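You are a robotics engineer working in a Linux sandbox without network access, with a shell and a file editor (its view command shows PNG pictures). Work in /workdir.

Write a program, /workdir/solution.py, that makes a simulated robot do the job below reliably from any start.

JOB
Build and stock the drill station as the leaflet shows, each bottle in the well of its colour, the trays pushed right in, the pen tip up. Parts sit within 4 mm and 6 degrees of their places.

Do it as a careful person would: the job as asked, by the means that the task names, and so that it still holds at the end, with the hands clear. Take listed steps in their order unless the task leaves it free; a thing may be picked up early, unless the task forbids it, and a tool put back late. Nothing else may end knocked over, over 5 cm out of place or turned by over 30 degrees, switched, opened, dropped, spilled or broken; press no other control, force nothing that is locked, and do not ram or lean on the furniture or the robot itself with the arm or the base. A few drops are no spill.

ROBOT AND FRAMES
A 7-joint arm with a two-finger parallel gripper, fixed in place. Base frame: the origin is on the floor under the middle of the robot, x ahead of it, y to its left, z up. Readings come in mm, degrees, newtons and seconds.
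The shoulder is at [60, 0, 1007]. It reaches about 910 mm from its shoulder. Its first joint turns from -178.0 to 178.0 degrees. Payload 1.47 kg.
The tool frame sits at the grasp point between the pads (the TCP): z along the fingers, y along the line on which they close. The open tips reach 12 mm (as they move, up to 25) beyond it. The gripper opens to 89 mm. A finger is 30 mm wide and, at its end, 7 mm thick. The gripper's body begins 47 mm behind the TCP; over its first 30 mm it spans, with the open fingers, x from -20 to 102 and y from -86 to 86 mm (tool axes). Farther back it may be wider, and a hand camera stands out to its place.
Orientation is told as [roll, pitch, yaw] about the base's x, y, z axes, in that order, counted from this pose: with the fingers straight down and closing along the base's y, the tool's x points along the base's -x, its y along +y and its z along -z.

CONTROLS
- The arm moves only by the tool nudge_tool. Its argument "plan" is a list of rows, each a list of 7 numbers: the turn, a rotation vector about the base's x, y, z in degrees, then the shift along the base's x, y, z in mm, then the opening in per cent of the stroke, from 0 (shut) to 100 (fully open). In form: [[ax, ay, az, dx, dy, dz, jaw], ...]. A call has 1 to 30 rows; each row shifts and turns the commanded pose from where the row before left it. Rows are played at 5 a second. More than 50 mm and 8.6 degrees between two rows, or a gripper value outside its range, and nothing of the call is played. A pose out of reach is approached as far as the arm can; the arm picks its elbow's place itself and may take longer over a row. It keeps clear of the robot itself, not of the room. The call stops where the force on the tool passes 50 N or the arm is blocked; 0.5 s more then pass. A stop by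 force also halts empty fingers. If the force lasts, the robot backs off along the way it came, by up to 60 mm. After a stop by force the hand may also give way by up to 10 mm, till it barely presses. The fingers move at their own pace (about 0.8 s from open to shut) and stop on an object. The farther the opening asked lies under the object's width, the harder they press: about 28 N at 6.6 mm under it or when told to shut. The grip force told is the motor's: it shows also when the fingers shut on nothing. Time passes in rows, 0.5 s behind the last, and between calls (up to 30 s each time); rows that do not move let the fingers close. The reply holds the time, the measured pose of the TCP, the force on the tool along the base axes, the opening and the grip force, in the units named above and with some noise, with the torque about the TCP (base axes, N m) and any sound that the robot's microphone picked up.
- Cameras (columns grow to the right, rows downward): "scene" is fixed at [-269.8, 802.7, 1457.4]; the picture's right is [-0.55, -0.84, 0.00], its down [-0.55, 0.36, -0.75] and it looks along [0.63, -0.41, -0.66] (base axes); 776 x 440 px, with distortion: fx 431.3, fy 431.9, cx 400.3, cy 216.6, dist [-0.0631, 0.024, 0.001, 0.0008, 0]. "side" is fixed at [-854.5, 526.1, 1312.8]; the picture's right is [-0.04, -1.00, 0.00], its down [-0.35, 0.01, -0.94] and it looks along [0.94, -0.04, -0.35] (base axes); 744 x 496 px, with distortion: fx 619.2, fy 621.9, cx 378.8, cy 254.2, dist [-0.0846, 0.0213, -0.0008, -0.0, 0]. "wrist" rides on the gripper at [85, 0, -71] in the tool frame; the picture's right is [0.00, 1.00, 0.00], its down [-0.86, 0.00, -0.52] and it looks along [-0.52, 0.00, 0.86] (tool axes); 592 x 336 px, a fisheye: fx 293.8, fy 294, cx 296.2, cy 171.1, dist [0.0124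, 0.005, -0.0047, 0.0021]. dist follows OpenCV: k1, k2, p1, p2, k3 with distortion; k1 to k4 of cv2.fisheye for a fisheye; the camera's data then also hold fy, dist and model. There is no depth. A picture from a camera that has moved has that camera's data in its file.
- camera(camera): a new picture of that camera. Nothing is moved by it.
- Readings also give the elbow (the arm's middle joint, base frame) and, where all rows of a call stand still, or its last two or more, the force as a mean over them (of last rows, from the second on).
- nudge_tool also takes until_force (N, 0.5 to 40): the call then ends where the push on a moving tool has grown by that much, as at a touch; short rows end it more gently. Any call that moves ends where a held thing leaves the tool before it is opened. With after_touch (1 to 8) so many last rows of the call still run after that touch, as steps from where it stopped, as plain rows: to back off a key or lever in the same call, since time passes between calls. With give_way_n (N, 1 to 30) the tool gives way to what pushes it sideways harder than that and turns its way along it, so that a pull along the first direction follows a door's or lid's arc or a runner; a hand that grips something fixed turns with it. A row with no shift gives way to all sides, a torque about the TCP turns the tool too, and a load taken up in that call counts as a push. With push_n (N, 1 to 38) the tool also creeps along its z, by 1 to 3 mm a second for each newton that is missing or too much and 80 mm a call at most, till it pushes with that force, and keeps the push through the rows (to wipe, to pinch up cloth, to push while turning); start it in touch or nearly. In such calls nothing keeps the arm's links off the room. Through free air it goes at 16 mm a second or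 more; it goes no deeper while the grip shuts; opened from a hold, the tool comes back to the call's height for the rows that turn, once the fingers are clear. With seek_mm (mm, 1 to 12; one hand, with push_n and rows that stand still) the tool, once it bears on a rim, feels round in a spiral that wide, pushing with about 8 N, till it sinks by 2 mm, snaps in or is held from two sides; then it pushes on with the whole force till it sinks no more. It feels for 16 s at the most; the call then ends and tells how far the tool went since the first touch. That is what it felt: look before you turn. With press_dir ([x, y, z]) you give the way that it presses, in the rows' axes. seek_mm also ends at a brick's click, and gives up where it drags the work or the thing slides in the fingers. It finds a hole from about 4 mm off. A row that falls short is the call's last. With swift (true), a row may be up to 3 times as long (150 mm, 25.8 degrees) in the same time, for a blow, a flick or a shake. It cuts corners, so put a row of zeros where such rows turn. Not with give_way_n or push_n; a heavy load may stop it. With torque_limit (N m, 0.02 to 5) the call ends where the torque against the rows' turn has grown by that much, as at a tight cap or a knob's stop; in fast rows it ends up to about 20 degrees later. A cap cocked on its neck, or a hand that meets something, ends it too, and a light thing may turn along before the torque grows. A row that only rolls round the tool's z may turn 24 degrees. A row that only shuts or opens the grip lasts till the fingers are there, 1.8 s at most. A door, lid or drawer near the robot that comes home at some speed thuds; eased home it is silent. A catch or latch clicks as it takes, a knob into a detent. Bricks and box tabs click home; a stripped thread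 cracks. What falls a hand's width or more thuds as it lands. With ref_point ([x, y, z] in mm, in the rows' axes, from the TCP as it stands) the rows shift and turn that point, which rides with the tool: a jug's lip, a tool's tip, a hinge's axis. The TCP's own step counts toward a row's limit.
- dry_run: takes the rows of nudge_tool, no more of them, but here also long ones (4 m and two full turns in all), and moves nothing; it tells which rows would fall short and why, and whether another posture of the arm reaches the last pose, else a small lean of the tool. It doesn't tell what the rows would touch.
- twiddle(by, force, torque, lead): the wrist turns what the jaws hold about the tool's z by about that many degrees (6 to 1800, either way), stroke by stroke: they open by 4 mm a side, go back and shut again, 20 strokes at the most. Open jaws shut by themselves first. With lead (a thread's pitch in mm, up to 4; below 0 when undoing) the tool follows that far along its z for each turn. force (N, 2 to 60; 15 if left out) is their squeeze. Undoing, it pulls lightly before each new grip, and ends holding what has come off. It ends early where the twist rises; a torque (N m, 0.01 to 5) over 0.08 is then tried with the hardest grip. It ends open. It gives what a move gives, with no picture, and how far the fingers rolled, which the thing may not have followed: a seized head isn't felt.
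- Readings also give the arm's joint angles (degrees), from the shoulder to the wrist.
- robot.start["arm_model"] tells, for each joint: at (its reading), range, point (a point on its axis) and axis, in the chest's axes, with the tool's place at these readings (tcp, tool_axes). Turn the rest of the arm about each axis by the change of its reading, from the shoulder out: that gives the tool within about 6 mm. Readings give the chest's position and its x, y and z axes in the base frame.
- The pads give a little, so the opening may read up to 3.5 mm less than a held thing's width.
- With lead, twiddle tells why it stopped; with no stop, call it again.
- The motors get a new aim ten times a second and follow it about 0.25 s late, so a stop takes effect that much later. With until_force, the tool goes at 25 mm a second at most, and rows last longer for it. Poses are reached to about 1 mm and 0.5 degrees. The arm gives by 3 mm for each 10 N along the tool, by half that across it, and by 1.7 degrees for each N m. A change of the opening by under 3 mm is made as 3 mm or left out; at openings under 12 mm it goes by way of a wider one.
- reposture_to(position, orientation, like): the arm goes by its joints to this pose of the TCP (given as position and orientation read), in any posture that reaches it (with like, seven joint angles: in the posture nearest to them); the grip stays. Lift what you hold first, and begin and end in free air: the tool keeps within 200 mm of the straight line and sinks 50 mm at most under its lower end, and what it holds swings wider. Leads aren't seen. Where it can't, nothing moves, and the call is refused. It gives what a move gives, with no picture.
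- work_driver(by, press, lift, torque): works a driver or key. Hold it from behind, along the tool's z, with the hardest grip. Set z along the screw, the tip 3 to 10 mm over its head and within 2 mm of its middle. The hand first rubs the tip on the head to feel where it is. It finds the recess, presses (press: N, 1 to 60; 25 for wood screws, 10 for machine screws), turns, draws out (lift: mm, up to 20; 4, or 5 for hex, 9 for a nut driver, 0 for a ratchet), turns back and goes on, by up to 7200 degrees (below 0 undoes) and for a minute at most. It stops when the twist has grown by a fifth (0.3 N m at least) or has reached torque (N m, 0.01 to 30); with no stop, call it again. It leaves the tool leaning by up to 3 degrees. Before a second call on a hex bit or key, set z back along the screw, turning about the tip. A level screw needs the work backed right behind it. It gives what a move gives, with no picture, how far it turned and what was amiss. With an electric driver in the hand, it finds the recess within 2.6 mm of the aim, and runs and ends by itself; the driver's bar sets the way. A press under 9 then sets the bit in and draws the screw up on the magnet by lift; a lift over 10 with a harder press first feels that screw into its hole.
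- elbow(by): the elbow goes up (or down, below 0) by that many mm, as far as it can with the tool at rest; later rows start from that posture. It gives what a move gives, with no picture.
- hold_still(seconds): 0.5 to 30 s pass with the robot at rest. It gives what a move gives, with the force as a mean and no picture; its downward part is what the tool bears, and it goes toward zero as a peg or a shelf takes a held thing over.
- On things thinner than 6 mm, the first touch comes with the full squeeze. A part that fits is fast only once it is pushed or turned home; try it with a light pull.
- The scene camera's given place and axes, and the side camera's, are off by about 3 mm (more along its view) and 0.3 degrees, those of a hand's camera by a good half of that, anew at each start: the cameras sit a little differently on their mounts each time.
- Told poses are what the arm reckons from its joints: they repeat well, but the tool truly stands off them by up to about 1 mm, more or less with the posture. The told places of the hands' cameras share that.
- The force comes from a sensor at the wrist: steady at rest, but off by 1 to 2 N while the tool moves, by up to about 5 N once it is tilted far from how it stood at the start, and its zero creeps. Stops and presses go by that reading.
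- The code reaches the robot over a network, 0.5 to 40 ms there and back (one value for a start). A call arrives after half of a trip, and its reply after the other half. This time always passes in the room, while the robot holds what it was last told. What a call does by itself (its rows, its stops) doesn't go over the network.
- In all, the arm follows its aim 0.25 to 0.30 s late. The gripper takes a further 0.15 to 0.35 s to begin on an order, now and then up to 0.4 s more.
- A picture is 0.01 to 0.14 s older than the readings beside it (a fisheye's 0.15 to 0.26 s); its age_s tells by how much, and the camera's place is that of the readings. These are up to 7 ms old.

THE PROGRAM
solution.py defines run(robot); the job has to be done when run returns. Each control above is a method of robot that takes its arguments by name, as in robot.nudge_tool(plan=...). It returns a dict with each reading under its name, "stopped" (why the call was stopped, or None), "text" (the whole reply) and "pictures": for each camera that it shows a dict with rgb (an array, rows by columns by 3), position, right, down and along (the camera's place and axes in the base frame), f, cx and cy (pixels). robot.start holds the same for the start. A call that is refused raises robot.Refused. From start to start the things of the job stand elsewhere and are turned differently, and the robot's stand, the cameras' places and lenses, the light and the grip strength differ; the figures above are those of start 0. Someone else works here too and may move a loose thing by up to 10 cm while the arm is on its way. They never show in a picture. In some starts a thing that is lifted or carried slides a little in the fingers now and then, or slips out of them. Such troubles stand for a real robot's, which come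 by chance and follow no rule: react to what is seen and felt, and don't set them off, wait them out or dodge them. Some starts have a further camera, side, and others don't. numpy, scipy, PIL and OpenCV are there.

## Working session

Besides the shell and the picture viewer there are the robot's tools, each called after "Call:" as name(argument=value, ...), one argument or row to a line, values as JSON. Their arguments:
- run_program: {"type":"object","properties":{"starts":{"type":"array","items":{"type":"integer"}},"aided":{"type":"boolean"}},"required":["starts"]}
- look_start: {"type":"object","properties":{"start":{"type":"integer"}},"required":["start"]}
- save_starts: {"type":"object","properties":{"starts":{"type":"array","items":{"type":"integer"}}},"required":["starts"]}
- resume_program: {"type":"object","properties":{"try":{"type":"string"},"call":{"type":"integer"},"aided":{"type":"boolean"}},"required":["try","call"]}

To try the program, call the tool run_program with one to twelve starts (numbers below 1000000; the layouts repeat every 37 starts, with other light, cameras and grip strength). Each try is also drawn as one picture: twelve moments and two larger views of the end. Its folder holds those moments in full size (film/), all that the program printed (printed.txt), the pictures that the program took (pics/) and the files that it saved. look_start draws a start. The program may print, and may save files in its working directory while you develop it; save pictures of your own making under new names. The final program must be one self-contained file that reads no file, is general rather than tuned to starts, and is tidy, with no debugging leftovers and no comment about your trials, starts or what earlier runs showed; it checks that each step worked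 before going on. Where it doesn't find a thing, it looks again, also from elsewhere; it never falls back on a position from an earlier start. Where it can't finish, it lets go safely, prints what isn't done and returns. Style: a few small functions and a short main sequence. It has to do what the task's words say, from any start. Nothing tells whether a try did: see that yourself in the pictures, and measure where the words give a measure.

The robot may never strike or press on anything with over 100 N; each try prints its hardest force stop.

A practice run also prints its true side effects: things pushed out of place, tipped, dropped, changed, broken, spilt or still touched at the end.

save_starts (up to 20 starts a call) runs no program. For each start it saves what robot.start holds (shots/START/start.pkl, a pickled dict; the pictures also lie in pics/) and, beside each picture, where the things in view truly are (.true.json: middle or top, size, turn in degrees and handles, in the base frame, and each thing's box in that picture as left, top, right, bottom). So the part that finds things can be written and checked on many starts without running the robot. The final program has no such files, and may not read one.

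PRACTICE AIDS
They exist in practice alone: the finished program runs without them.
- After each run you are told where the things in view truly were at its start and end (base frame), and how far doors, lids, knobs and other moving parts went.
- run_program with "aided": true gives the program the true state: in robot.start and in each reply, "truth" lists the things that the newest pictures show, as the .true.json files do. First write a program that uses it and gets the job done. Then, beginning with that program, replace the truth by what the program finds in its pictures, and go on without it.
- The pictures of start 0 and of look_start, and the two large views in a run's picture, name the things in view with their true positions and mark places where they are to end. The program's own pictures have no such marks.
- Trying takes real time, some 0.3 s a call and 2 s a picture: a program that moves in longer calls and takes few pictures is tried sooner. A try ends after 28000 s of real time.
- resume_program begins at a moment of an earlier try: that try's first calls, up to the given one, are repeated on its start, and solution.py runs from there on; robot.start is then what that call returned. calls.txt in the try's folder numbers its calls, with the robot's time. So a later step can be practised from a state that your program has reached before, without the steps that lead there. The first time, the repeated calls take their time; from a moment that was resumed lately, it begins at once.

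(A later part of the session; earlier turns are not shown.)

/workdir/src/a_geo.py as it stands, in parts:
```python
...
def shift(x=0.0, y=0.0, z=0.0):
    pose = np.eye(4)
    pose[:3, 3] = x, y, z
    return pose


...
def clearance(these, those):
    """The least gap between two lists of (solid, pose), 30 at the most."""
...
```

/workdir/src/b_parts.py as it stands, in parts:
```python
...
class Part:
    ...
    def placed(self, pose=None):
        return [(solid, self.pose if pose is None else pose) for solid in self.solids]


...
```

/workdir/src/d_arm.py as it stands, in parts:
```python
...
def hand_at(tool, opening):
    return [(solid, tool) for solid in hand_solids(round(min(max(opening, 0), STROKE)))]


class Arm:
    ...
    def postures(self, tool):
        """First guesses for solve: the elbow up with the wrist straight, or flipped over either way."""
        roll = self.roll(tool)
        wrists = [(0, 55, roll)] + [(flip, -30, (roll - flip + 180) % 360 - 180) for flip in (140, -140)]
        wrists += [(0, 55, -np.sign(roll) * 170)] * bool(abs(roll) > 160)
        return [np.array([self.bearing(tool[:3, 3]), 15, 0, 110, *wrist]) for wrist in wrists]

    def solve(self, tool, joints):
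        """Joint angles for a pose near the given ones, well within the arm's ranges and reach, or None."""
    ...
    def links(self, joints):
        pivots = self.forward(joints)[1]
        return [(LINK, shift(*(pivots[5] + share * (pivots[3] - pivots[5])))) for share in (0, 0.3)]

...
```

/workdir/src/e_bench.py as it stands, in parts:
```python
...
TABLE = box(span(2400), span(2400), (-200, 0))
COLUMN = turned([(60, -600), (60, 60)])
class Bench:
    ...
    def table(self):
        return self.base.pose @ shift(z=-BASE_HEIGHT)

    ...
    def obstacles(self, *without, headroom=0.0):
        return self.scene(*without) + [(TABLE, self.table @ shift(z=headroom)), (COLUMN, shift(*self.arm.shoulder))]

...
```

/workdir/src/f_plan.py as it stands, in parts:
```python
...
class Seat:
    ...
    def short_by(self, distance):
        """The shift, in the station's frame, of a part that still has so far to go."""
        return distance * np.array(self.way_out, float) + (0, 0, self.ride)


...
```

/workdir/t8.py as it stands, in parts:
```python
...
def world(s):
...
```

```bash
cd /workdir && cat src/e_bench.py src/f_plan.py
```

```text
# ---------------------------------------------------------------- the bench: what is where

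SEEN, CONFIRMED = 0.42, 0.33            # the agreement from which a part counts as found; as still there
LOOSE_HEIGHT = 58.0                     # loose things stand no higher over the table
TABLE = box(span(2400), span(2400), (-200, 0))
COLUMN = turned([(60, -600), (60, 60)])


class Bench:
    """The arm, and what it knows of the things on the table."""

    def __init__(self, robot):
        self.arm, self.base, self.rack = Arm(robot), base_part(), rack_part()
        self.things, self.mount, self.balance = [self.base], np.eye(4), np.ones(3)
        self.held = self.hold = None    # the part in the fingers and its pose in the tool frame
        self.fitted = []                # the parts that are in their seats

    @property
    def table(self):
        return self.base.pose @ shift(z=-BASE_HEIGHT)

    def scene(self, *without):
        return [piece for thing in self.things if thing.pose is not None and thing not in without + (self.held,)
                for piece in thing.placed()]

    def obstacles(self, *without, headroom=0.0):
        return self.scene(*without) + [(TABLE, self.table @ shift(z=headroom)), (COLUMN, shift(*self.arm.shoulder))]

    def load(self, tool):
        return self.held.placed(tool @ self.hold) if self.held else []

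    def snap(self):
        time.sleep(0.5)                 # the picture lags behind the arm
        picture = self.arm.robot.camera(camera="wrist")["pictures"]["wrist"]
        view = View(picture, hand_at(self.arm.tool, self.arm.opening)[:6])
        view.correct(self.mount, self.balance)
        return view

    def route(self, end, least):
        """Postures that lead to the end clear of everything, the arm raised by at least this share."""
        arm, obstacles = self.arm, self.obstacles(headroom=LOOSE_HEIGHT)

        def room(joints):
            tool = arm.forward(joints)[0]
            return clearance(hand_at(tool, arm.opening) + arm.links(joints) + self.load(tool), obstacles)

        def free(a, b):
            count = int(abs(b - a) @ [0.5, 0.5, 0.3, 0.4, 0.2, 0.2, 0.1]) + 3
            return all(room(joints) > margin for joints in np.linspace(a, b, count)[1:])

        def raised(joints, share):
            crane = np.r_[arm.bearing(arm.forward(joints)[1][5]), -5, 0, 80, joints[4:]]
            return joints + share * (crane - joints)

        start = arm.joints
        margin = min(15, room(start) - 3, room(end) - 3)
        ways = [[]] + [way for share in (0.15, 0.3, 0.5, 0.75, 1) if share >= least
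                       for way in ([raised((start + end) / 2, share)], [raised(start, share), raised(end, share)])]
        for way in ways[2 * (least > 0):]:
            legs = list(zip([start] + way, way + [end]))
            if all(free(a, b) for a, b in legs):
                return [joints for a, b in legs for joints in np.linspace(a, b, 2 + int(abs(b - a)[[0, 4, 5]].max() / 75))[1:]]
        raise Barred("no free way")

    def travel(self, tool, joints):
        """Goes to a posture; by a higher way if the robot refuses the first."""
        for least in (0, 0.5, 1):
            try:
                for via in self.route(joints, least)[:-1]:
                    self.check(self.arm.swing(via))
                return self.check(self.arm.swing(joints, tool))
            except Barred:
                if least == 1:
                    raise

    def check(self, stopped):
        """Raises if the load is gone or a move in free air was stopped."""
        if self.held and self.arm.opening < 2.5:
            raise Setback(f"the {self.held.name} slipped out of the fingers")
        if stopped:
            raise Setback(f"a move was stopped: {stopped}")

    def look(self, point, distance, spin=0, lean=20):
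        """Views of a point (one, or none if out of reach); spin 0 has the base's length across the picture."""
        arm = self.arm
        bearing, heading = arm.bearing(point), np.degrees(np.arctan2(*self.base.pose[1::-1, 1]))
        for tilt in sorted(range(0, 56, 5), key=lambda tilt: abs(tilt - lean)):
            tool = turn(z=bearing) @ turn(y=-tilt) @ turn(z=heading - bearing + spin + 180) @ DOWN
            tool[:3, 3] = point - tool[:3, :3] @ (CAMERA + distance * GAZE)
            joints = arm.solve(tool, arm.postures(tool)[0])
            if joints is not None and clearance(hand_at(tool, arm.opening) + arm.links(joints),
                                                self.obstacles(headroom=LOOSE_HEIGHT)) > 20:
                self.travel(tool, joints)
                return [self.snap()]
        return []

    def search(self, part, views, area, size, cell=2.0):
        """Finds a part in the rack or within an area of the table; its pose is None if it is not seen there."""
        scene = self.scene(part)
        spread, reaches = np.full(3, 5 * cell), (5, 3, 2, 1.5) if cell < 5 else (10, 6, 4, 2)

        def vacant(pose):
            return clearance(part.placed(pose)[:1], scene) > -2.5

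        def settle(guess):
            level = fit(part, guess, views, scene, np.r_[spread, 0.01, 0.01, 15], reaches=reaches)
            askew = fit(part, level[0], views, scene, np.r_[spread, 15, 15, 15], reaches=reaches)
            return askew if askew[1] > level[1] + 0.04 and 3 < angle(askew[0][2, :3], level[0][2, :3]) < 25 else level

        def best(guesses):
            found = [entry for entry in map(settle, guesses) if vacant(entry[0])]
            return max(found + [(None, SEEN)], key=lambda entry: entry[1])[0]

        part.pose = None
        if self.rack.pose is not None:
            part.pose = best(filter(vacant, (self.rack.pose @ shift(end * slot) @ turn(z=spin)
                                             for slot in part.slots for end in (-1, 1) for spin in (0, 180))))
        if part.pose is None:
            part.pose = best(guess for rest in part.rests for guess in
                             list(filter(vacant, candidates(part, rest, views, area, size, cell)))[:int(2 * cell)])
        return part.pose is not None


def find_base(bench):
    """Finds the base in the first pictures, then measures it and the hand camera from close by."""
    arm, base = bench.arm, bench.base
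    views = [View(picture) for picture in arm.robot.start["pictures"].values()]
    area = shift(*arm.shoulder) @ shift(400, 0, -267)
    if not bench.search(base, views, area, (450, 800), cell=4.0):
        raise Setback("the base was not found")
    middle = base.pose[:3, 3]
    close = [view for how in ((330, 0, 20), (270, 90, 0), (270, -90, 0), (260, 0, 0))
             for view in bench.look(middle, *how)]
    base.pose, _ = fit(base, base.pose, close[:1], [], (30, 30, 10, 0.01, 0.01, 10), reaches=(12, 8, 5))
    bench.mount, bench.balance = calibrate(base, close)
    for view in close:
        view.correct(bench.mount, bench.balance)
    fixed = [view for view in views if view.lens["model"] != "fisheye"]
    for view in fixed:
        view.correct(np.eye(4), colour_cast(base, [view]))
    return close, fixed


def survey(bench, things, views):
    """Looks over the table on both sides of the base and finds the things."""
    bench.things += things
    for looks in (((-330, -30, 390, 0, 15), (-400, -40, 330, 70, 10), (340, -10, 400, 0, 15), (390, -40, 340, -70, 10),
                   (290, 50, 330, 0, 25)),
                  ((-300, 60, 420, 40, 25), (-330, -130, 380, -30, 10), (330, -130, 380, 30, 10), (330, 80, 400, -40, 25))):
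        views += [view for x, y, *how in looks for view in bench.look(carry(bench.table, np.array([x, y, 0])), *how)]
        if all([bench.search(thing, views, bench.table @ shift(0, -40), (620, 240))
                for thing in things if thing.pose is None]):
            return


def find_again(bench, part, near):
    """Looks for a part that is not where it was thought to be: round a point first, then further off."""
    views, part.pose = [], None
    area = shift(*near[:2] - bench.table[:2, 3]) @ bench.table
    for size, looks in ((150, ((0, 0, 330, 0, 20), (0, 0, 300, 60, 5))), (220, ((0, 0, 300, -60, 5), (0, -90, 380, 0, 0))),
                        (420, ((-230, 0, 400, 0, 20), (230, 0, 400, 0, 20), (-230, 0, 350, 60, 5), (230, 0, 350, -60, 5)))):
        views += [view for x, y, *how in looks for view in bench.look(carry(area, np.array([x, y, 0])), *how)]
        if views and bench.search(part, views, area, (size, min(size, 280))):
            return
    raise Setback(f"the {part.name} was not found")


# ---------------------------------------------------------------- choosing how to take a part

@dataclass(eq=False)
class Seat:
    """Where a part is to go, in the station's frame."""
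    pose: np.ndarray
    depth: float                # how far it slides in
    way_out: tuple = (0, 0, 1)
    ride: float = 0.0           # how high over its seat it slides

    def short_by(self, distance):
        """The shift, in the station's frame, of a part that still has so far to go."""
        return distance * np.array(self.way_out, float) + (0, 0, self.ride)


@dataclass(eq=False)
class Passage:
    """The hand's way between free air and a part: straight down from the hover, then along the lane."""
    tool: np.ndarray
    hover: np.ndarray
    postures: list              # (cost, joints at the hover), the easiest first
    opening: float


class Plan:
    """A grip with its two passages; goal is the seat's pose, or one that is alike."""

    def __init__(self, grip, seat, taking, placing, goal):
        self.grip, self.seat, self.taking, self.placing, self.goal = grip, seat, taking, placing, goal
        self.cost, self.start, self.end = min(
            ((grip.cost + first + second + abs(start - end) @ [1, 1, 1, 1, 2, 1, 0.5] / 120, start, end)
             for (first, start), (second, end) in product(taking.postures, placing.postures)), key=lambda entry: entry[0])


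def lean(tool):
    return angle(tool[:3, 2], np.array([0, 0, -1]))


def passage(bench, part, grip, pose, lane, gaps):
    """The way to a part at a pose with this grip, or None. The fingers stand off by the wider of two gaps if they can."""
    arm, tool, others = bench.arm, pose @ grip.tool, bench.obstacles(part)
    postures = [joints for joints in (arm.solve(tool, guess) for guess in arm.postures(tool)) if joints is not None]
    if not postures:
        return None
    wide, narrow = (clearance(hand_at(tool, grip.width + 2 * gap), others) for gap in gaps)
    gap, least = (gaps[0], wide) if wide > min(narrow, 4) - 0.5 else (gaps[1], narrow)
    opening, roomy = grip.width + 2 * gap, bench.scene(part) + [(TABLE, bench.table @ shift(z=LOOSE_HEIGHT))]
    steps = [share * lane for share in np.linspace(0, 1, 1 + int(norm(lane) / 20))[1:]]
    steps += [lane + (0, 0, height) for height in range(12, 220, 12)]
    strains = [arm.strain(joints) for joints in postures]
    for step in steps:
        hover = shift(*step) @ tool
        going = [(arm.solve(hover, joints), strain) for joints, strain in zip(postures, strains) if least > 0.8]
        going = sorted(((max(strain, arm.strain(joints)), joints) for joints, strain in going if joints is not None),
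                       key=lambda entry: entry[0])
        if not going:
            return None
        strains, postures = zip(*going)
        hand = hand_at(hover, opening) + arm.links(postures[0])
        least = min(least, clearance(hand, others))
        if step[2] > 40 and min(clearance(hand, roomy + part.placed(pose)),
                                clearance(part.placed(shift(*step) @ pose), roomy)) > 22:
            cost = lean(tool) / 10 + max(5 - least, 0) + (gaps[0] - gap) / 2
            return Passage(tool, hover, [(cost + strain, joints) for strain, joints in going], opening)
    return None


def alike(part, pose):
    """All poses in which the part looks as at this one."""
    return [pose @ turn(z=spin) for spin in range(0, 360, part.period or 15)]


def promising(bench, pairs):
    """Of (pose, grip) pairs, those with the hand from above, the easiest first."""
    def effort(pair):
        tool = pair[0] @ pair[1].tool
        return lean(tool) / 10 + abs(bench.arm.roll(tool)) / 90 + pair[1].cost

    return sorted((pair for pair in pairs if lean(pair[0] @ pair[1].tool) < 58), key=effort)


def ways_in(bench, part, grip, seat, known):
    """The best (passage, goal) that brings a part held with this grip into the seat, or None."""
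    lane = bench.base.pose[:3, :3] @ seat.short_by(seat.depth + 8) * (seat.ride > 0)
    found = []
    for goal, _ in promising(bench, [(goal, grip) for goal in alike(part, seat.pose)]):
        pose = bench.base.pose @ goal
        key = (np.round(pose @ grip.tool, 2) + 0).tobytes()
        if key not in known:
            known[key] = passage(bench, part, grip, pose, lane, (5, 3))
        if known[key]:
            found.append((known[key], goal))
    return min(found, key=lambda entry: entry[0].postures[0][0], default=None)


def best_plan(bench, part, pose, seat, known, enough=6):
    """The best of the first few ways to move a part from a pose into a seat, or None."""
    plans = []
    for _, grip in promising(bench, [(pose, grip) for grip in part.grips]):
        taking = passage(bench, part, grip, pose, np.zeros(3), (8, 4.5))
        placing = taking and ways_in(bench, part, grip, seat, known)
        if placing:
            plans.append(Plan(grip, seat, taking, *placing))
        if len(plans) == enough:
            break
    return min(plans, key=lambda plan: plan.cost, default=None)


def stopovers(bench, part):
    """Poses, in the station's frame, in which the part could be set down before the base as it now rests."""
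    rest = max(part.rests, key=lambda rest: rest[2, 2] * part.pose[2, 2] - abs(rest[2, 2] - part.pose[2, 2]))
    rest, scene = shift(*-carry(rest, part.middle)[:2], -BASE_HEIGHT) @ rest, bench.scene(part)
    for yaw in sorted(range(-150, 181, 30), key=abs):
        poses = [shift(x, -135) @ turn(z=yaw) @ rest for x in (30, 0, 60, -30, 90, -60, 120)]
        yield max(poses, key=lambda pose: clearance(part.placed(bench.base.pose @ pose), scene) // 5)


def plan_move(bench, part, seat):
    """A plan that leads into the seat, or else to a stopover from which one does."""
    known = {}
    direct = best_plan(bench, part, part.pose, seat, known)
    if direct and direct.cost < 16:
        return direct
    choices = [(direct.cost, direct)] if direct else []
    for pose in stopovers(bench, part):
        if clearance(part.placed(bench.base.pose @ pose), bench.scene(part)) > 5:
            onward = best_plan(bench, part, bench.base.pose @ pose, seat, known, 1)
            first = onward and best_plan(bench, part, part.pose, Seat(pose, 0), {}, 3)
            if first:
                choices.append(((first.cost + onward.cost) / 2 + 8, first))
    if not choices:
        raise Setback(f"no grip leads from where the {part.name} is to its place")
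    return min(choices, key=lambda choice: choice[0])[1]
```

```bash
cd /workdir && cat src/g_job.py src/z_debug.py; cat dev.py util.py t8.py t15.py build.py ed.py
```

```text
# ---------------------------------------------------------------- handling

class Moved(Setback):
    """The part is not where it was."""


def take(bench, part, plan):
    """Goes over the part, makes sure of its place, grips it and lifts it."""
    arm, grip, way = bench.arm, plan.grip, plan.taking
    rise = way.hover[2, 3] - way.tool[2, 3]
    arm.grip(way.opening)
    bench.travel(way.hover, plan.start)
    for height in (32, 0):
        pose, score = fit(part, part.pose, [bench.snap()], bench.scene(part), (5, 5, 1, 0.3, 0.3, 5))
        if score < CONFIRMED or norm(carry(pose, part.middle) - carry(part.pose, part.middle)) > 6:
            raise Moved(f"the {part.name} is not where it was")
        part.pose, tool = pose, pose @ grip.tool
        arm.glide(shift(z=arm.aim[2, 3] - tool[2, 3]) @ tool)
        arm.trim()
        if arm.glide(shift(z=height) @ tool, 4, until_force=5) and arm.tool[2, 3] - tool[2, 3] > 2.5:
            raise Moved(f"the fingers met something at the {part.name}")
    arm.grip(0)
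    if not -4.5 < arm.opening - grip.width < 2:
        raise Moved(f"the fingers missed the {part.name}")
    astray = carry(inv(arm.tool), tool[:3, 3]) * (1, 0, 1)
    bench.held, bench.hold = part, shift(*astray) @ inv(grip.tool)
    bench.check(arm.glide(shift(z=20) @ arm.aim, 3))
    bench.check(arm.glide(shift(z=rise) @ tool))


def regauge(bench):
    """Measures in one picture how the part sits in the fingers and where the base stands."""
    arm, part, view = bench.arm, bench.held, bench.snap()
    tips = arm.tool @ shift(z=tip_reach(arm.opening) - 6)
    pose, score = fit(part, arm.tool @ bench.hold, [view], bench.scene(), (3, 1, 3, 0.5, 4, 1.5), tips)
    if score > CONFIRMED:
        bench.hold = inv(arm.tool) @ pose
    track_base(bench, view)


def track_base(bench, view):
    """Brings the base's pose, and that of all that stands in it, up to date."""
    base = bench.base
    pose, score = fit(base, base.pose, [view], bench.scene(base) + bench.load(bench.arm.tool),
                      (3, 3, 0.3, 0.01, 0.01, 1), reaches=(4, 2, 1.5))
    if score > SEEN:
        for thing in bench.fitted:
            thing.pose = pose @ inv(base.pose) @ thing.pose
        base.pose = pose


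def insert(bench, plan):
    """Slides the held part from the mouth of its seat right in, feeling for the mouth if it must."""
    arm, seat, axes = bench.arm, plan.seat, bench.base.pose[:3, :3]
    home, out = bench.base.pose @ plan.goal @ inv(bench.hold), axes @ seat.way_out

    def at(distance):
        return shift(*axes @ seat.short_by(distance)) @ home

    def to_go():
        return (arm.tool[:3, 3] - home[:3, 3]) @ out

    arm.glide(at(seat.depth + 4))
    arm.trim()
    if seat.ride:
        if not (arm.glide(at(seat.depth - 10), 1, until_force=3) or arm.glide(at(6), 4, until_force=3)):
            arm.glide(at(0.3), 1, until_force=2.5)
            arm.glide(shift(z=-seat.ride - 2) @ arm.aim, 0.5, until_force=2)
    else:
        arm.glide(at(-3), 1, until_force=5)
        if to_go() > 1.5:
            arm.feel(-out, 12, 3)
    bench.check(None)
    if to_go() > 3.5:
        raise Setback(f"the {bench.held.name} does not go in")


def let_go(bench, opening, way_out, rise):
    """Opens the fingers and draws the hand back and up."""
    arm, part = bench.arm, bench.held
    part.pose, bench.held = arm.tool @ bench.hold, None
    arm.grip(opening)
    arm.glide(shift(*25 * way_out) @ arm.aim, 8)
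    arm.glide(shift(z=max(rise - 25 * way_out[2], 0)) @ shift(*way_out * (60, 60, 0)) @ arm.aim)


def deliver(bench, plan):
    arm, seat, way = bench.arm, plan.seat, plan.placing

    def mouth():
        return bench.base.pose @ shift(*seat.short_by(seat.depth + 8)) @ plan.goal @ inv(bench.hold)

    bench.travel(way.hover, plan.end)
    regauge(bench)
    arm.glide(shift(z=arm.aim[2, 3] - mouth()[2, 3]) @ mouth())
    bench.check(arm.glide(mouth(), 5, until_force=6))
    if seat.depth:
        regauge(bench)
        insert(bench, plan)
    else:
        arm.glide(shift(z=-20) @ arm.aim, 1, until_force=3)
    let_go(bench, way.opening, bench.base.pose[:3, :3] @ seat.way_out, way.hover[2, 3] - way.tool[2, 3])


def sits(bench, part, seat, views):
    """Whether the views show the part in its seat; its pose is updated."""
    goal = bench.base.pose @ min(alike(part, seat.pose), key=lambda pose: norm(bench.base.pose @ pose - part.pose))
    pose, score = fit(part, goal, views, bench.scene(part), (3, 3, 2, 2, 2, 3))
    offset, rotation = difference(goal, pose)
    if score > SEEN:
        part.pose = pose
    return score > SEEN and norm(offset) < 3.5 and norm(rotation) < 5


def assemble(bench, part, seat):
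    """Brings one part into its seat, trying again after a setback."""
    for _ in range(6):
        try:
            if part.pose is None:
                find_again(bench, part, bench.base.pose[:3, 3])
            plan = plan_move(bench, part, seat)
            take(bench, part, plan)
            deliver(bench, plan)
            if plan.seat is seat:
                bench.fitted.append(part)
                sits(bench, part, seat, [bench.snap()])
                return True
            find_again(bench, part, part.pose[:3, 3])
        except Setback as setback:
            print(setback)
            near = bench.arm.tool[:3, 3] if bench.held else part.pose[:3, 3]
            if bench.held and bench.arm.opening > 2.5:
                return False
            bench.held = None
            bench.arm.grip(max(bench.arm.jaw, bench.arm.opening + 10))
            bench.arm.glide(shift(z=max(bench.table[2, 3] + 170 - bench.arm.tool[2, 3], 0)) @ bench.arm.tool)
            find_again(bench, part, near)
    return False


def leaflet_steps():
    """The parts with their seats, in the leaflet's order."""
    steps = [(bottle_part(colour), Seat(shift(*well, -WELL_DEPTH), WELL_DEPTH)) for colour, well in WELLS.items()]
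    steps += [(side_part("left side"), Seat(shift(-SIDE_X, TOWER_Y), TAB)),
              (side_part("right side"), Seat(shift(SIDE_X, TOWER_Y) @ turn(z=180), TAB)),
              (back_part(), Seat(shift(0, BACK_Y), TAB)),
              (roof_part(), Seat(shift(0, TOWER_Y, TOWER_HEIGHT), 8))]
    steps += [(tray_part(colour), Seat(shift(0, BACK_Y - 3, top), 98, (0, -1, 0), 3)) for colour, top in RAIL_TOPS.items()]
    return steps + [(pen_part(), Seat(shift(*PEN_HOLE, -2.5), TAB)),
                    (pot_part(), Seat(shift(0, TOWER_Y, TOWER_HEIGHT + 8), 12))]


def run(robot):
    bench, steps = Bench(robot), leaflet_steps()
    close, fixed = find_base(bench)
    leaflet = leaflet_part()
    bench.things.append(leaflet)
    bench.search(leaflet, fixed + close, bench.table @ shift(0, 280), (450, 200), cell=6.0)
    parts = [part for part, _ in steps]
    survey(bench, [bench.rack] + parts[8:-1] + parts[:8] + parts[-1:], close)
    for part, seat in steps:
        if not assemble(bench, part, seat):
            print("not done:", part.name)
            return


# ================= development hooks
import pickle, sys, traceback
_L = open("log.txt", "w"); _S = []; _B = [None]; _T = [0.0]
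def log(*a):
    _L.write("%6.1f " % _T[0] + " ".join(str(x) for x in a) + "\n"); _L.flush()
def r1(v, n=1): return np.round(np.asarray(v, float), n).tolist()
def loc(P):
    b = _B[0].base.pose
    return r1((inv(b) @ P)[:3, 3]) if b is not None else r1(P[:3, 3])
_note = Arm.note
def note(self, reply, aim=None):
    _T[0] = reply["time_s"]; self.reply = reply
    t = reply["text"]
    for line in t.split("\n"):
        if any(k in line.lower() for k in ("sound", "heard", "thud", "click", "seek", "short", "left the")): log("   TEXT", line[:250])
    return _note(self, reply, aim)
Arm.note = note
def _wrap_move(name):
    f = getattr(Arm, name)
    def g(self, *a, **k):
        before = self.tool
        r = f(self, *a, **k)
        tool = a[0] if name == "glide" else (a[1] if len(a) > 1 else None)
        e = difference(inv(_B[0].base.pose) @ tool, inv(_B[0].base.pose) @ self.tool) if tool is not None else ([], [])
        log("  ", name, loc(self.tool), "err", r1(e[0]), r1(e[1]), "F", r1(self.force), "w", self.opening,
            "J" + str(r1(self.joints, 0)) + (" dJ %.0f" % abs(self.joints - a[0]).max()) if name == "swing" else "J%d,%d" % (self.joints[4], self.joints[6]), k.get("until_force", ""), (r or "").replace("stopped in row", "STOP")[:60].split(": the force on the tool changed")[0])
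        return r
    setattr(Arm, name, g)
_wrap_move("glide"); _wrap_move("swing")
_feel = Arm.feel
def feel(self, *a):
    r = _feel(self, *a); log("   feel", loc(self.tool), "F", r1(self.force), "w", self.opening, r, "|", " / ".join(l for l in self.reply["text"].split("\n") if ":" not in l or l.split(":")[0] not in "time_s position orientation force mean force wrist_torque gripper_width grasp_force joint angles elbow chest position chest axes")[-300:]); return r
Arm.feel = feel
_grip = Arm.grip
def grip(self, o):
    _grip(self, o); log("   grip", round(o, 1), "->", self.opening, self.reply["grasp_force"], "F", r1(self.force))
Arm.grip = grip
_init = Bench.__init__
def init(self, robot):
    _init(self, robot); _B[0] = self
Bench.__init__ = init
_snap = Bench.snap
def snap(self):
    v = _snap(self); v.n = len(_S)
    _S.append(dict(tool=self.arm.tool, opening=self.arm.opening, mount=self.mount, balance=self.balance, held=self.held and self.held.name, hold=self.hold,
                   poses={t.name: t.pose for t in self.things}, cam={k: x for k, x in v.lens.items() if k != "rgb"}, fits=[], why=sys._getframe(1).f_code.co_name))
    pickle.dump(_S, open("states.pkl", "wb"))
    return v
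Bench.snap = snap
_fit = fit
def fit(part, guess, views, *a, **k):
    pose, score = _fit(part, guess, views, *a, **k)
    who = sys._getframe(1).f_code.co_name
    if who not in ("search", "<listcomp>", "<genexpr>", "<lambda>") and hasattr(views[0], "n"):
        b = _B[0].base.pose; d = difference(inv(b) @ guess @ shift(*part.middle), inv(b) @ pose @ shift(*part.middle))
        log(" fit", who, part.name, "pic", views[-1].n, "score %.2f" % score, "d", r1(d[0]), r1(d[1]))
        _S[views[-1].n]["fits"].append((part.name, guess, pose, score))
    return pose, score
_search = Bench.search
def search(self, part, views, *a, **k):
    r = _search(self, part, views, *a, **k)
    log(" search", part.name, len(views), r and (loc(part.pose), "yaw %.0f tilt %.1f score %.2f" % (np.degrees(np.arctan2(*(inv(self.base.pose) @ part.pose)[1::-1, 1])) - 90,
        angle(part.pose[:3, 2], np.array([0, 0, 1.])), agreement(part, part.pose, views, self.scene(part)))))
    return r
Bench.search = search
_plan_move = plan_move
def plan_move(bench, part, seat):
    p = _plan_move(bench, part, seat)
    log("PLAN", part.name, "" if p.seat is seat else "PARK", "lean %.0f/%.0f cost %.1f w %.1f" % (lean(p.taking.tool), lean(p.placing.tool), p.cost, p.grip.width), r1(p.start, 0), r1(p.end, 0))
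    return p
_sb = Setback.__init__
def sb(self, *a):
    _sb(self, *a); log("SETBACK", *a)
Setback.__init__ = sb
_run = run
def run(robot):
    try:
        _run(robot)
    except Exception:
        log(traceback.format_exc()); print(traceback.format_exc()[-600:])
    b = _B[0]
    for t in b.things:
        if t.pose is not None: log("END", t.name, loc(t.pose))
    log("BASE", r1(b.base.pose[:3, 3]))
    pickle.dump(_S, open("states.pkl", "wb"))
import glob,pickle,json,sys
src=''.join(open(f).read() for f in sorted(glob.glob('/workdir/src/[a-y]_*.py')))
exec(compile(src,'core','exec'),globals())
from util import save,sheet,truth,load
def overlay(view,items,sc=2,scene=(),crop=None):
    im=cv2.resize(view.lens['rgb'],None,fx=sc,fy=sc,interpolation=cv2.INTER_CUBIC); U=[]
    for part,pose in items:
        t=Trace(view,part,pose,[s for s in scene if s[0] not in part.solids],1.5)
        if len(t.pixels)==0: continue
        for (u,v),s in zip((t.pixels+.5)*sc-.5,t.support()):
            cv2.circle(im,(int(round(u)),int(round(v))),1,(0,255,255) if s>.5 else (255,0,255),-1); U.append((u,v))
    if crop and U:
        U=np.array(U); a=np.maximum(U.min(0)-crop,0).astype(int); b=(U.max(0)+crop).astype(int); im=im[a[1]:b[1],a[0]:b[0]]
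    return im
def yaw(P): return np.degrees(np.arctan2(P[1,0],P[0,0]))
def wview(c,w=89):
    told=shift(*c['position']); told[:3,:3]=np.transpose([c[a] for a in ('right','down','along')])
    M=shift(85,0,-71); M[:3,:3]=np.transpose([[0,1,0],[-.856,0,-.517],[-.517,0,.856]])
    return View(c,hand_at(told@inv(M),w)[:6])
def dataset(s):
    S=pickle.load(open(f'/workdir/runs/006_start{s}/shots.pkl','rb')); V=[wview(c) for _,c,_ in S]
    b=[t for t in truth(s) if t['name']=='station base'][0]
    base=base_part(); base.pose=shift(*b['centre'][:2],762)@turn(z=b['yaw'])
    m,bal=calibrate(base,[V[i] for i in (0,1,2,5)])
    for v in V: v.correct(m,bal)
    return base,V
class Run:
    def __init__(s,d):
        s.d=glob.glob(f'/workdir/runs/{d}')[0]; s.S=pickle.load(open(s.d+'/states.pkl','rb'))
        s.files=sorted(f for f in glob.glob(s.d+'/pics/*_wrist.png'))
        s.files=s.files[len(s.files)-len(s.S):]
        s.parts={p.name:p for p in [p for p,_ in leaflet_steps()]+[base_part(),rack_part(),leaflet_part()]}
    def view(s,i):
        st=s.S[i]; c=dict(st['cam']); c['rgb']=cv2.imread(s.files[i])[...,::-1].copy()
        v=View(c,hand_at(st['tool'],st['opening'])[:6]); k=s.S[max(i,min(5,len(s.S)-1))]; v.correct(k['mount'],k['balance']); return v
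    def scene(s,i,*without):
        st=s.S[i]; return [x for n,P in st['poses'].items() if P is not None and n not in without and n!=st['held'] for x in s.parts[n].placed(P)]
    def show(s,i,sc=2,crop=None,only=None):
        st=s.S[i]; return overlay(s.view(i),[(s.parts[n],P) for n,g,P,x in st['fits'] if not only or only in n],sc,s.scene(i,*[f[0] for f in st['fits']]),crop)
import pickle, json, numpy as np, cv2
def load(s): return pickle.load(open(f'/workdir/shots/{s}/start.pkl','rb'))
def truth(s):
    import glob
    T={}
    for f in sorted(glob.glob(f'/workdir/shots/{s}/pics/*.true.json')):
        seen={}
        for t in json.load(open(f))['things']:
            T[(t['name'],tuple(t['centre']))]=t
    return list(T.values())
def save(name,rgb,scale=1):
    if scale!=1: rgb=cv2.resize(rgb,None,fx=scale,fy=scale,interpolation=cv2.INTER_CUBIC)
    cv2.imwrite('/workdir/v/'+name+'.png',rgb[...,::-1])
def project(c,P):
    P=np.asarray(P,float); d=P-c['position']
    x,y,z=d@c['right'],d@c['down'],d@c['along']
    k=c['dist']
    if c['model']=='fisheye':
        r=np.hypot(x,y)+1e-9; t=np.arctan2(r,z); t2=t*t
        s=t*(1+t2*(k[0]+t2*(k[1]+t2*(k[2]+t2*k[3]))))/r
        u,v=x*s,y*s
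    else:
        x,y=x/z,y/z; r2=x*x+y*y; g=1+r2*(k[0]+r2*(k[1]+r2*k[4]))
        u=x*g+2*k[2]*x*y+k[3]*(r2+2*x*x); v=y*g+k[2]*(r2+2*y*y)+2*k[3]*x*y
    return np.stack([c['f']*u+c['cx'],c['fy']*v+c['cy']],-1)
def rays(c,uv):
    uv=np.asarray(uv,float).reshape(-1,1,2)
    K=np.array([[c['f'],0,c['cx']],[0,c['fy'],c['cy']],[0,0,1]])
    if c['model']=='fisheye':
        x=(uv[:,0,0]-c['cx'])/c['f']; y=(uv[:,0,1]-c['cy'])/c['fy']; rd=np.hypot(x,y)+1e-12; t=rd.copy(); k=c['dist']
        for _ in range(8):
            t2=t*t; t=rd/(1+t2*(k[0]+t2*(k[1]+t2*(k[2]+t2*k[3]))))
        d=np.c_[x/rd*np.sin(t),y/rd*np.sin(t),np.cos(t)]
    else:
        n=cv2.undistortPoints(uv,K,np.array(c['dist'],float))[:,0]; d=np.c_[n,np.ones(len(n))]
    d=d@np.array([c['right'],c['down'],c['along']]); return d/np.linalg.norm(d,axis=1)[:,None]
def tri(obs):
    A=np.zeros((3,3));b=np.zeros(3)
    for c,uv in obs:
        d=rays(c,uv)[0]; M=np.eye(3)-np.outer(d,d); A+=M; b+=M@c['position']
    return np.linalg.solve(A,b)
def onplane(c,uv,z):
    d=rays(c,uv); return c['position']+d*((z-c['position'][2])/d[:,2])[:,None]
def rz(a):
    a=np.radians(a); return np.array([[np.cos(a),-np.sin(a),0],[np.sin(a),np.cos(a),0],[0,0,1]])
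def rect(c,O,ex,ey,xr,yr,s=4,grid=10):
    """orthophoto on a plane; x right, y up"""
    xs=np.arange(xr[0],xr[1],1/s); ys=np.arange(yr[1],yr[0],-1/s)
    X,Y=np.meshgrid(xs,ys); P=np.array(O,float)+X[...,None]*np.array(ex,float)+Y[...,None]*np.array(ey,float)
    uv=project(c,P).astype(np.float32)
    im=cv2.remap(np.ascontiguousarray(c['rgb']),uv[...,0],uv[...,1],cv2.INTER_CUBIC)
    if grid:
        for x in range(int(np.ceil(xr[0]/grid))*grid,int(xr[1]),grid):
            i=int(round((x-xr[0])*s))
            for y in range(int(np.ceil(yr[0]/grid))*grid,int(yr[1]),grid):
                j=int(round((yr[1]-y)*s)); cv2.circle(im,(i,j),1,(0,255,255),-1)
            if x%(2*grid)==0: cv2.putText(im,str(x),(i-10,12),0,.4,(0,255,255),1)
        for y in range(int(np.ceil(yr[0]/grid))*grid,int(yr[1]),grid):
            if y%(2*grid)==0: cv2.putText(im,str(y),(0,int((yr[1]-y)*s)+4),0,.4,(0,255,255),1)
    return im
def sheet(name,ims,cols,sc=1,labels=None):
    h=max(i.shape[0] for i in ims); w=max(i.shape[1] for i in ims); L=[]
    for k,i in enumerate(ims):
        l=np.zeros((h,w,3),np.uint8); l[:i.shape[0],:i.shape[1]]=i
        if labels is not None: cv2.putText(l,str(labels[k]),(6,18),0,.55,(255,255,0),1,cv2.LINE_AA)
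        L.append(l)
    while len(L)%cols: L.append(L[0]*0)
    save(name,np.vstack([np.hstack(L[i:i+cols]) for i in range(0,len(L),cols)]),sc)
from dev import *
class R: 
    def __init__(s,k): s.start=load(k)
LF=pickle.load(open('leaflets.pkl','rb'))
def world(s):
    bench=Bench(R(s)); steps=leaflet_steps(); T=truth(s); N={p.name:p for p,_ in steps}
    b=[t for t in T if t['name']=='station base'][0]; bench.base.pose=shift(*b['centre'][:2],762)@turn(z=b['yaw'])
    sides=sorted([t for t in T if 'side' in t['name']],key=lambda t:norm(np.array(t['centre'])-b['centre']))
    for n,t in zip(('left side','right side'),sides): N[n].pose=shift(*t['centre'][:2],762)@turn(z=t['yaw'])@shift(-3)
    rack=rack_part(); rack.pose=N['left side'].pose@shift(90); N['back'].pose=rack.pose@shift(40); N['pen'].pose=rack.pose@shift(100)
    for t in T:
        w=t['name'].split(); c=t['centre']
        if w[-1]=='tray': N[w[0]+' tray'].pose=shift(*c[:2],746)@turn(z=t['yaw'])@shift(0,60)
        if w[-1]=='roof': N['roof'].pose=shift(*c[:2],746)@turn(z=t['yaw'])
        if w[-1]=='bottle':
            p=N[w[0]+' bottle']
            if c[2]>762: p.pose=shift(*c[:2],746)
            else:
                out=np.sign((inv(bench.base.pose)@np.r_[c,1])[0]); p.pose=shift(*c)@turn(z=b['yaw']+(0 if out>0 else 180))@turn(y=90)@shift(z=-25.4)
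    L=leaflet_part(); L.pose=LF[s] if s not in(2,34) else None
    bench.things+=[p for p,_ in steps]+[rack,L]
    return bench,steps
if __name__=='__main__':
  ONLY=[a for a in sys.argv[1:] if not a.isdigit()]
  for s in [int(a) for a in sys.argv[1:] if a.isdigit()]:
    bench,steps=world(s); t0=time.time(); out=[]
    for p,seat in steps:
        if p.pose is not None and (len(ONLY)==0 or any(o in p.name for o in ONLY)):
            for leg in range(3):
                try:
                    pl=plan_move(bench,p,seat)
                    r1=bench.route(pl.start,0); bench.arm.joints=pl.start; bench.held=p; bench.hold=inv(pl.grip.tool); bench.arm.opening=pl.grip.width
                    r2=bench.route(pl.end,0); bench.arm.joints=pl.end; bench.held=None
                except Setback as e: out.append(f'!!{p.name}:{e}'); bench.held=None; break
                if pl.cost>5 or pl.seat is not seat or len(r1)>3 or len(r2)>3: out.append('%s%s %d/%d c%.0f%s%s'%(p.name.replace(' bottle','').replace(' tray','T').replace(' side',''),'' if pl.seat is seat else '[PARK]',lean(pl.taking.tool),lean(pl.placing.tool),pl.cost,('F' if abs(pl.start[4])>100 else '')+('f' if abs(pl.end[4])>100 else '')+('H' if 'tray' in p.name and pl.grip.tool[1,0]<0 else ''),'' if len(r1)+len(r2)==2 else ' v%d%d'%(len(r1),len(r2))))
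                if ONLY: out.append(str(pl.end.round().astype(int).tolist()))
                p.pose=bench.base.pose@pl.goal
                if pl.seat is seat: break
        p.pose=bench.base.pose@seat.pose
    print(s,'%.0fs'%(time.time()-t0),' | '.join(out),flush=True)
from t8 import *
s=int(sys.argv[1]); bench,steps=world(s); arm=bench.arm
for p,seat in steps:
    if p.name==sys.argv[2]: break
    p.pose=bench.base.pose@seat.pose
L=inv(bench.base.pose)
print('shoulder',carry(L,arm.shoulder).round(),'part',(L@p.pose)[:3,3].round(),round(yaw(L@p.pose)))
def who(solids,hr=0):
    o=[(t.name,t.placed()) for t in bench.things if t.pose is not None and t is not p]+[('table',[(TABLE,bench.table@shift(z=hr))]),('col',[(COLUMN,shift(*arm.shoulder))])]
    c,n=min((clearance(solids,x),n) for n,x in o); return '%s %.0f'%(n,c)
try:
    pl=plan_move(bench,p,seat); print(pl.seat is seat,pl.start.round(),pl.end.round())
    for sh in (0,.3,.6,1):
      for q in (pl.start,pl.end):
        crane=np.r_[arm.bearing(arm.forward(q)[1][5]),-5,0,80,q[4:]]; j=q+sh*(crane-q); T=arm.forward(j)[0]
        print(sh,j.round(),(L@T)[:3,3].round(),who(hand_at(T,14)+arm.links(j),58),'|',who(p.placed(T@inv(pl.grip.tool)),58))
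except Setback as e:
    print(e)
    for g in p.grips:
        T=p.pose@g.tool; Q=[q for q in (arm.solve(T,x) for x in arm.postures(T)) if q is not None]
        print('lean %3.0f'%(np.degrees(np.arcsin(g.tool[1,2]))),'far ' if g.tool[1,0]>0 else 'near',g.width,who(hand_at(T,g.width+9)),len(Q),passage(bench,p,g,p.pose,np.zeros(3),(8,4.5)) is not None, ways_in(bench,p,g,seat,{}) is not None)
import glob,sys
fs=sorted(glob.glob('/workdir/src/[a-y]_*.py'))+(['/workdir/src/z_debug.py'] if 'dev' in sys.argv else [])+[a for a in sys.argv[1:] if a.endswith('.py')]
s=''.join(open(f).read() for f in fs).rstrip()+'\n'
open('/workdir/solution.py','w').write(s); compile(s,'s','exec'); print(len(s.splitlines()),'lines')
def sub(f,a,b,n=1):
    f='/workdir/src/'+f; s=open(f).read(); assert s.count(a)==n,(f,a,s.count(a)); open(f,'w').write(s.replace(a,b))
def between(f,a,b,new):
    f='/workdir/src/'+f; s=open(f).read(); i=s.index(a); j=s.index(b,i+1) if b else len(s); open(f,'w').write(s[:i]+new+s[j:])
```

```bash
cd /workdir; python t15.py 26 "pink tray"; python t15.py 34 "teal tray"
```

```text
shoulder [ -12. -395.  245.] part [-310.  -26.  -16.] 3
no grip leads from where the pink tray is to its place
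lean   0 far  13.8 table 8 3 True False
lean   0 near 13.8 table 8 3 True False
lean  15 far  13.8 table 8 3 True False
lean  15 near 13.8 table 8 3 True False
lean  25 far  13.8 table 8 3 True False
lean  25 near 13.8 table 8 3 True False
lean  32 far  13.8 table 8 3 True False
lean  32 near 13.8 table 8 3 True False
lean  40 far  13.8 table 8 3 True False
lean  40 near 13.8 table 8 2 True False
lean -15 far  13.8 table 8 3 True False
lean -15 near 13.8 table 8 3 True False
lean -30 far  13.8 table 8 3 True False
lean -30 near 13.8 table 8 3 True False
lean  25 near 56 table 11 3 True False
lean  25 far  56 table 11 3 True False
lean   0 near 56 teal tray 15 3 True False
lean   0 far  56 teal tray 15 3 True False
lean -25 near 56 table 11 3 True False
lean -25 far  56 table 11 2 True False
shoulder [ -42. -422.  245.] part [-268. -166.  -16.] 109
no grip leads from where the teal tray is to its place
lean   0 far  13.8 table 8 3 True False
lean   0 near 13.8 roof 7 3 True False
lean  15 far  13.8 table 8 3 True False
lean  15 near 13.8 left side 3 3 False False
lean  25 far  13.8 table 8 3 True False
lean  25 near 13.8 left side 2 3 False False
lean  32 far  13.8 table 8 3 True False
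lean  32 near 13.8 left side 1 3 False False
lean  40 far  13.8 roof -3 3 False False
lean  40 near 13.8 base -4 3 False False
lean -15 far  13.8 table 8 3 True False
lean -15 near 13.8 table 8 3 True False
lean -30 far  13.8 table 8 3 True False
lean -30 near 13.8 table 8 3 True False
lean  25 near 56 table 11 3 True False
lean  25 far  56 table 11 3 True False
lean   0 near 56 table 15 3 True False
lean   0 far  56 table 15 3 True False
lean -25 near 56 table 11 3 True False
lean -25 far  56 table 11 3 True False
```

View /workdir/start0/pics/000_scene.png

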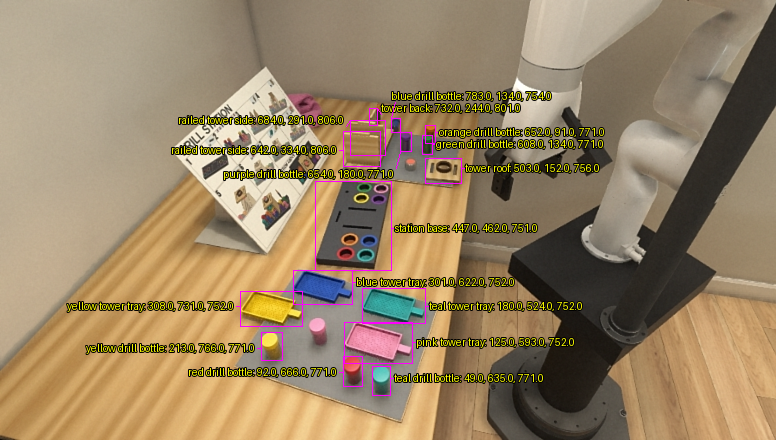

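```bash
cd /workdir && cat > t16.py <<'EOF'
from t8 import *
s=int(sys.argv[1]); bench,steps=world(s); arm=bench.arm
print(arm.limits.tolist(), arm.pivots.round().tolist())
for p,seat in steps:
    if p.name==sys.argv[2]: break
    p.pose=bench.base.pose@seat.pose
L=inv(bench.base.pose)
lane = bench.base.pose[:3, :3] @ seat.short_by(seat.depth + 8)
def who(solids,hr=0):
    o=[(t.name,t.placed()) for t in bench.things if t.pose is not None and t is not p]+[('table',[(TABLE,bench.table@shift(z=hr))]),('col',[(COLUMN,shift(*arm.shoulder))])]
    c,n=min((clearance(solids,x),n) for n,x in o); return '%s %.0f'%(n,c)
for g in p.grips[:10]:
    T=bench.base.pose@seat.pose@g.tool
    print('lean %3.0f'%(np.degrees(np.arcsin(g.tool[1,2]))),'far ' if g.tool[1,0]>0 else 'near',who(hand_at(T,g.width+10)),who(hand_at(T,g.width+6)))
    if clearance(hand_at(T,g.width+6),bench.obstacles(p))<0.8: continue
    for q in arm.postures(T):
        out=[]
        for st in [0*lane,.5*lane,lane,lane+(0,0,30),lane+(0,0,60),lane+(0,0,90)]:
            q=arm.solve(shift(*st)@T,q)
            if q is None: out.append(None); break
            out.append((q.round().astype(int).tolist(),who(hand_at(shift(*st)@T,g.width+10)+arm.links(q))))
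        print('    ',out)
EOF
python t16.py 26 "pink tray"; python t16.py 34 "teal tray"
```

```text
[[-175.0, 175.0], [-116.0, 118.0], [-175.0, 175.0], [-3.0, 181.0], [-175.0, 175.0], [-95.0, 178.0], [-175.0, 175.0]] [[60.0, 0.0, 1007.0], [60.0, 0.0, 1007.0], [6.0, 57.0, 1289.0], [41.0, 21.0, 1304.0], [285.0, -226.0, 1246.0], [285.0, -226.0, 1246.0], [338.0, -280.0, 1149.0]]
lean   0 far  roof -0 roof -0
lean   0 near roof -0 roof -0
lean  15 far  left side 3 left side 3
     [([0, -21, 0, 171, 2, 15, -4], 'left side 3'), None]
     [None]
     [None]
lean  15 near right side 3 right side 3
     [([-41, -29, 52, 167, 54, 25, 140], 'right side 3'), None]
     [None]
     [None]
     [([47, -34, -61, 166, -61, 29, -141], 'right side 3'), None]
lean  25 far  left side 4 right side 4
     [None]
     [([35, -10, -24, 153, 145, -13, -139], 'left side 4'), ([24, -20, -11, 163, 145, -15, -136], 'col 25'), None]
     [([-22, -8, 9, 153, -145, -13, 133], 'left side 4'), ([-18, -19, 1, 163, -145, -15, 128], 'col 23'), None]
lean  25 near left side 4 right side 4
     [None]
     [([35, -10, -24, 153, 145, -13, 41], 'left side 4'), ([24, -20, -11, 163, 145, -15, 44], 'col 25'), None]
     [([-22, -8, 9, 153, -145, -13, -47], 'left side 4'), ([-18, -19, 1, 164, -145, -15, -52], 'col 23'), None]
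     [([25, -23, -45, 171, -74, 7, -131], 'col -3'), None]
lean  32 far  right side 4 right side 6
     [None]
     [([-6, -14, 18, 160, 144, -2, -133], 'right side 4'), ([6, -26, 9, 170, 146, -6, -133], 'col 16'), None]
     [([19, -15, -34, 160, -144, -2, 126], 'right side 4'), ([0, -26, -22, 170, -146, -6, 123], 'col 12'), None]
lean  32 near right side 4 left side 6
     [None]
     [([-6, -14, 18, 160, 144, -2, 47], 'right side 4'), ([6, -26, 9, 170, 146, -6, 47], 'col 16'), None]
     [([19, -15, -34, 160, -144, -2, -54], 'right side 4'), ([0, -26, -22, 170, -146, -6, -57], 'col 12'), None]
     [None]
lean  40 far  right side 4 right side 6
     [None]
     [([-30, -25, 47, 168, 146, 12, -126], 'right side 4'), None]
     [None]
lean  40 near right side 4 right side 6
     [None]
     [([-30, -25, 47, 168, 146, 12, 54], 'right side 4'), None]
     [None]
     [None]
[[-175.0, 175.0], [-116.0, 118.0], [-175.0, 175.0], [-3.0, 181.0], [-175.0, 175.0], [-95.0, 178.0], [-175.0, 175.0]] [[60.0, 0.0, 1007.0], [60.0, 0.0, 1007.0], [-5.0, -161.0, 1243.0], [36.0, -140.0, 1268.0], [317.0, 66.0, 1310.0], [317.0, 66.0, 1310.0], [374.0, 116.0, 1213.0]]
lean   0 far  roof -2 roof -2
lean   0 near roof -2 roof -2
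lean  15 far  roof 1 roof 1
     [([-3, -23, -1, 163, 4, 25, -11], 'roof 1'), None]
     [None]
     [None]
lean  15 near roof 1 roof 1
     [([-39, -29, 41, 161, 39, 31, 144], 'roof 1'), ([-45, -50, 48, 169, 55, 47, 133], 'col 15'), None]
     [None]
     [None]
     [([56, -48, -65, 158, -62, 47, -144], 'roof 1'), ([50, -69, -62, 167, -68, 63, -143], 'col 17'), None]
lean  25 far  roof -2 roof -2
lean  25 near roof -2 roof -2
lean  32 far  roof -3 roof -3
lean  32 near roof -3 roof -3
lean  40 far  roof -3 roof -3
lean  40 near roof -3 roof -3
```

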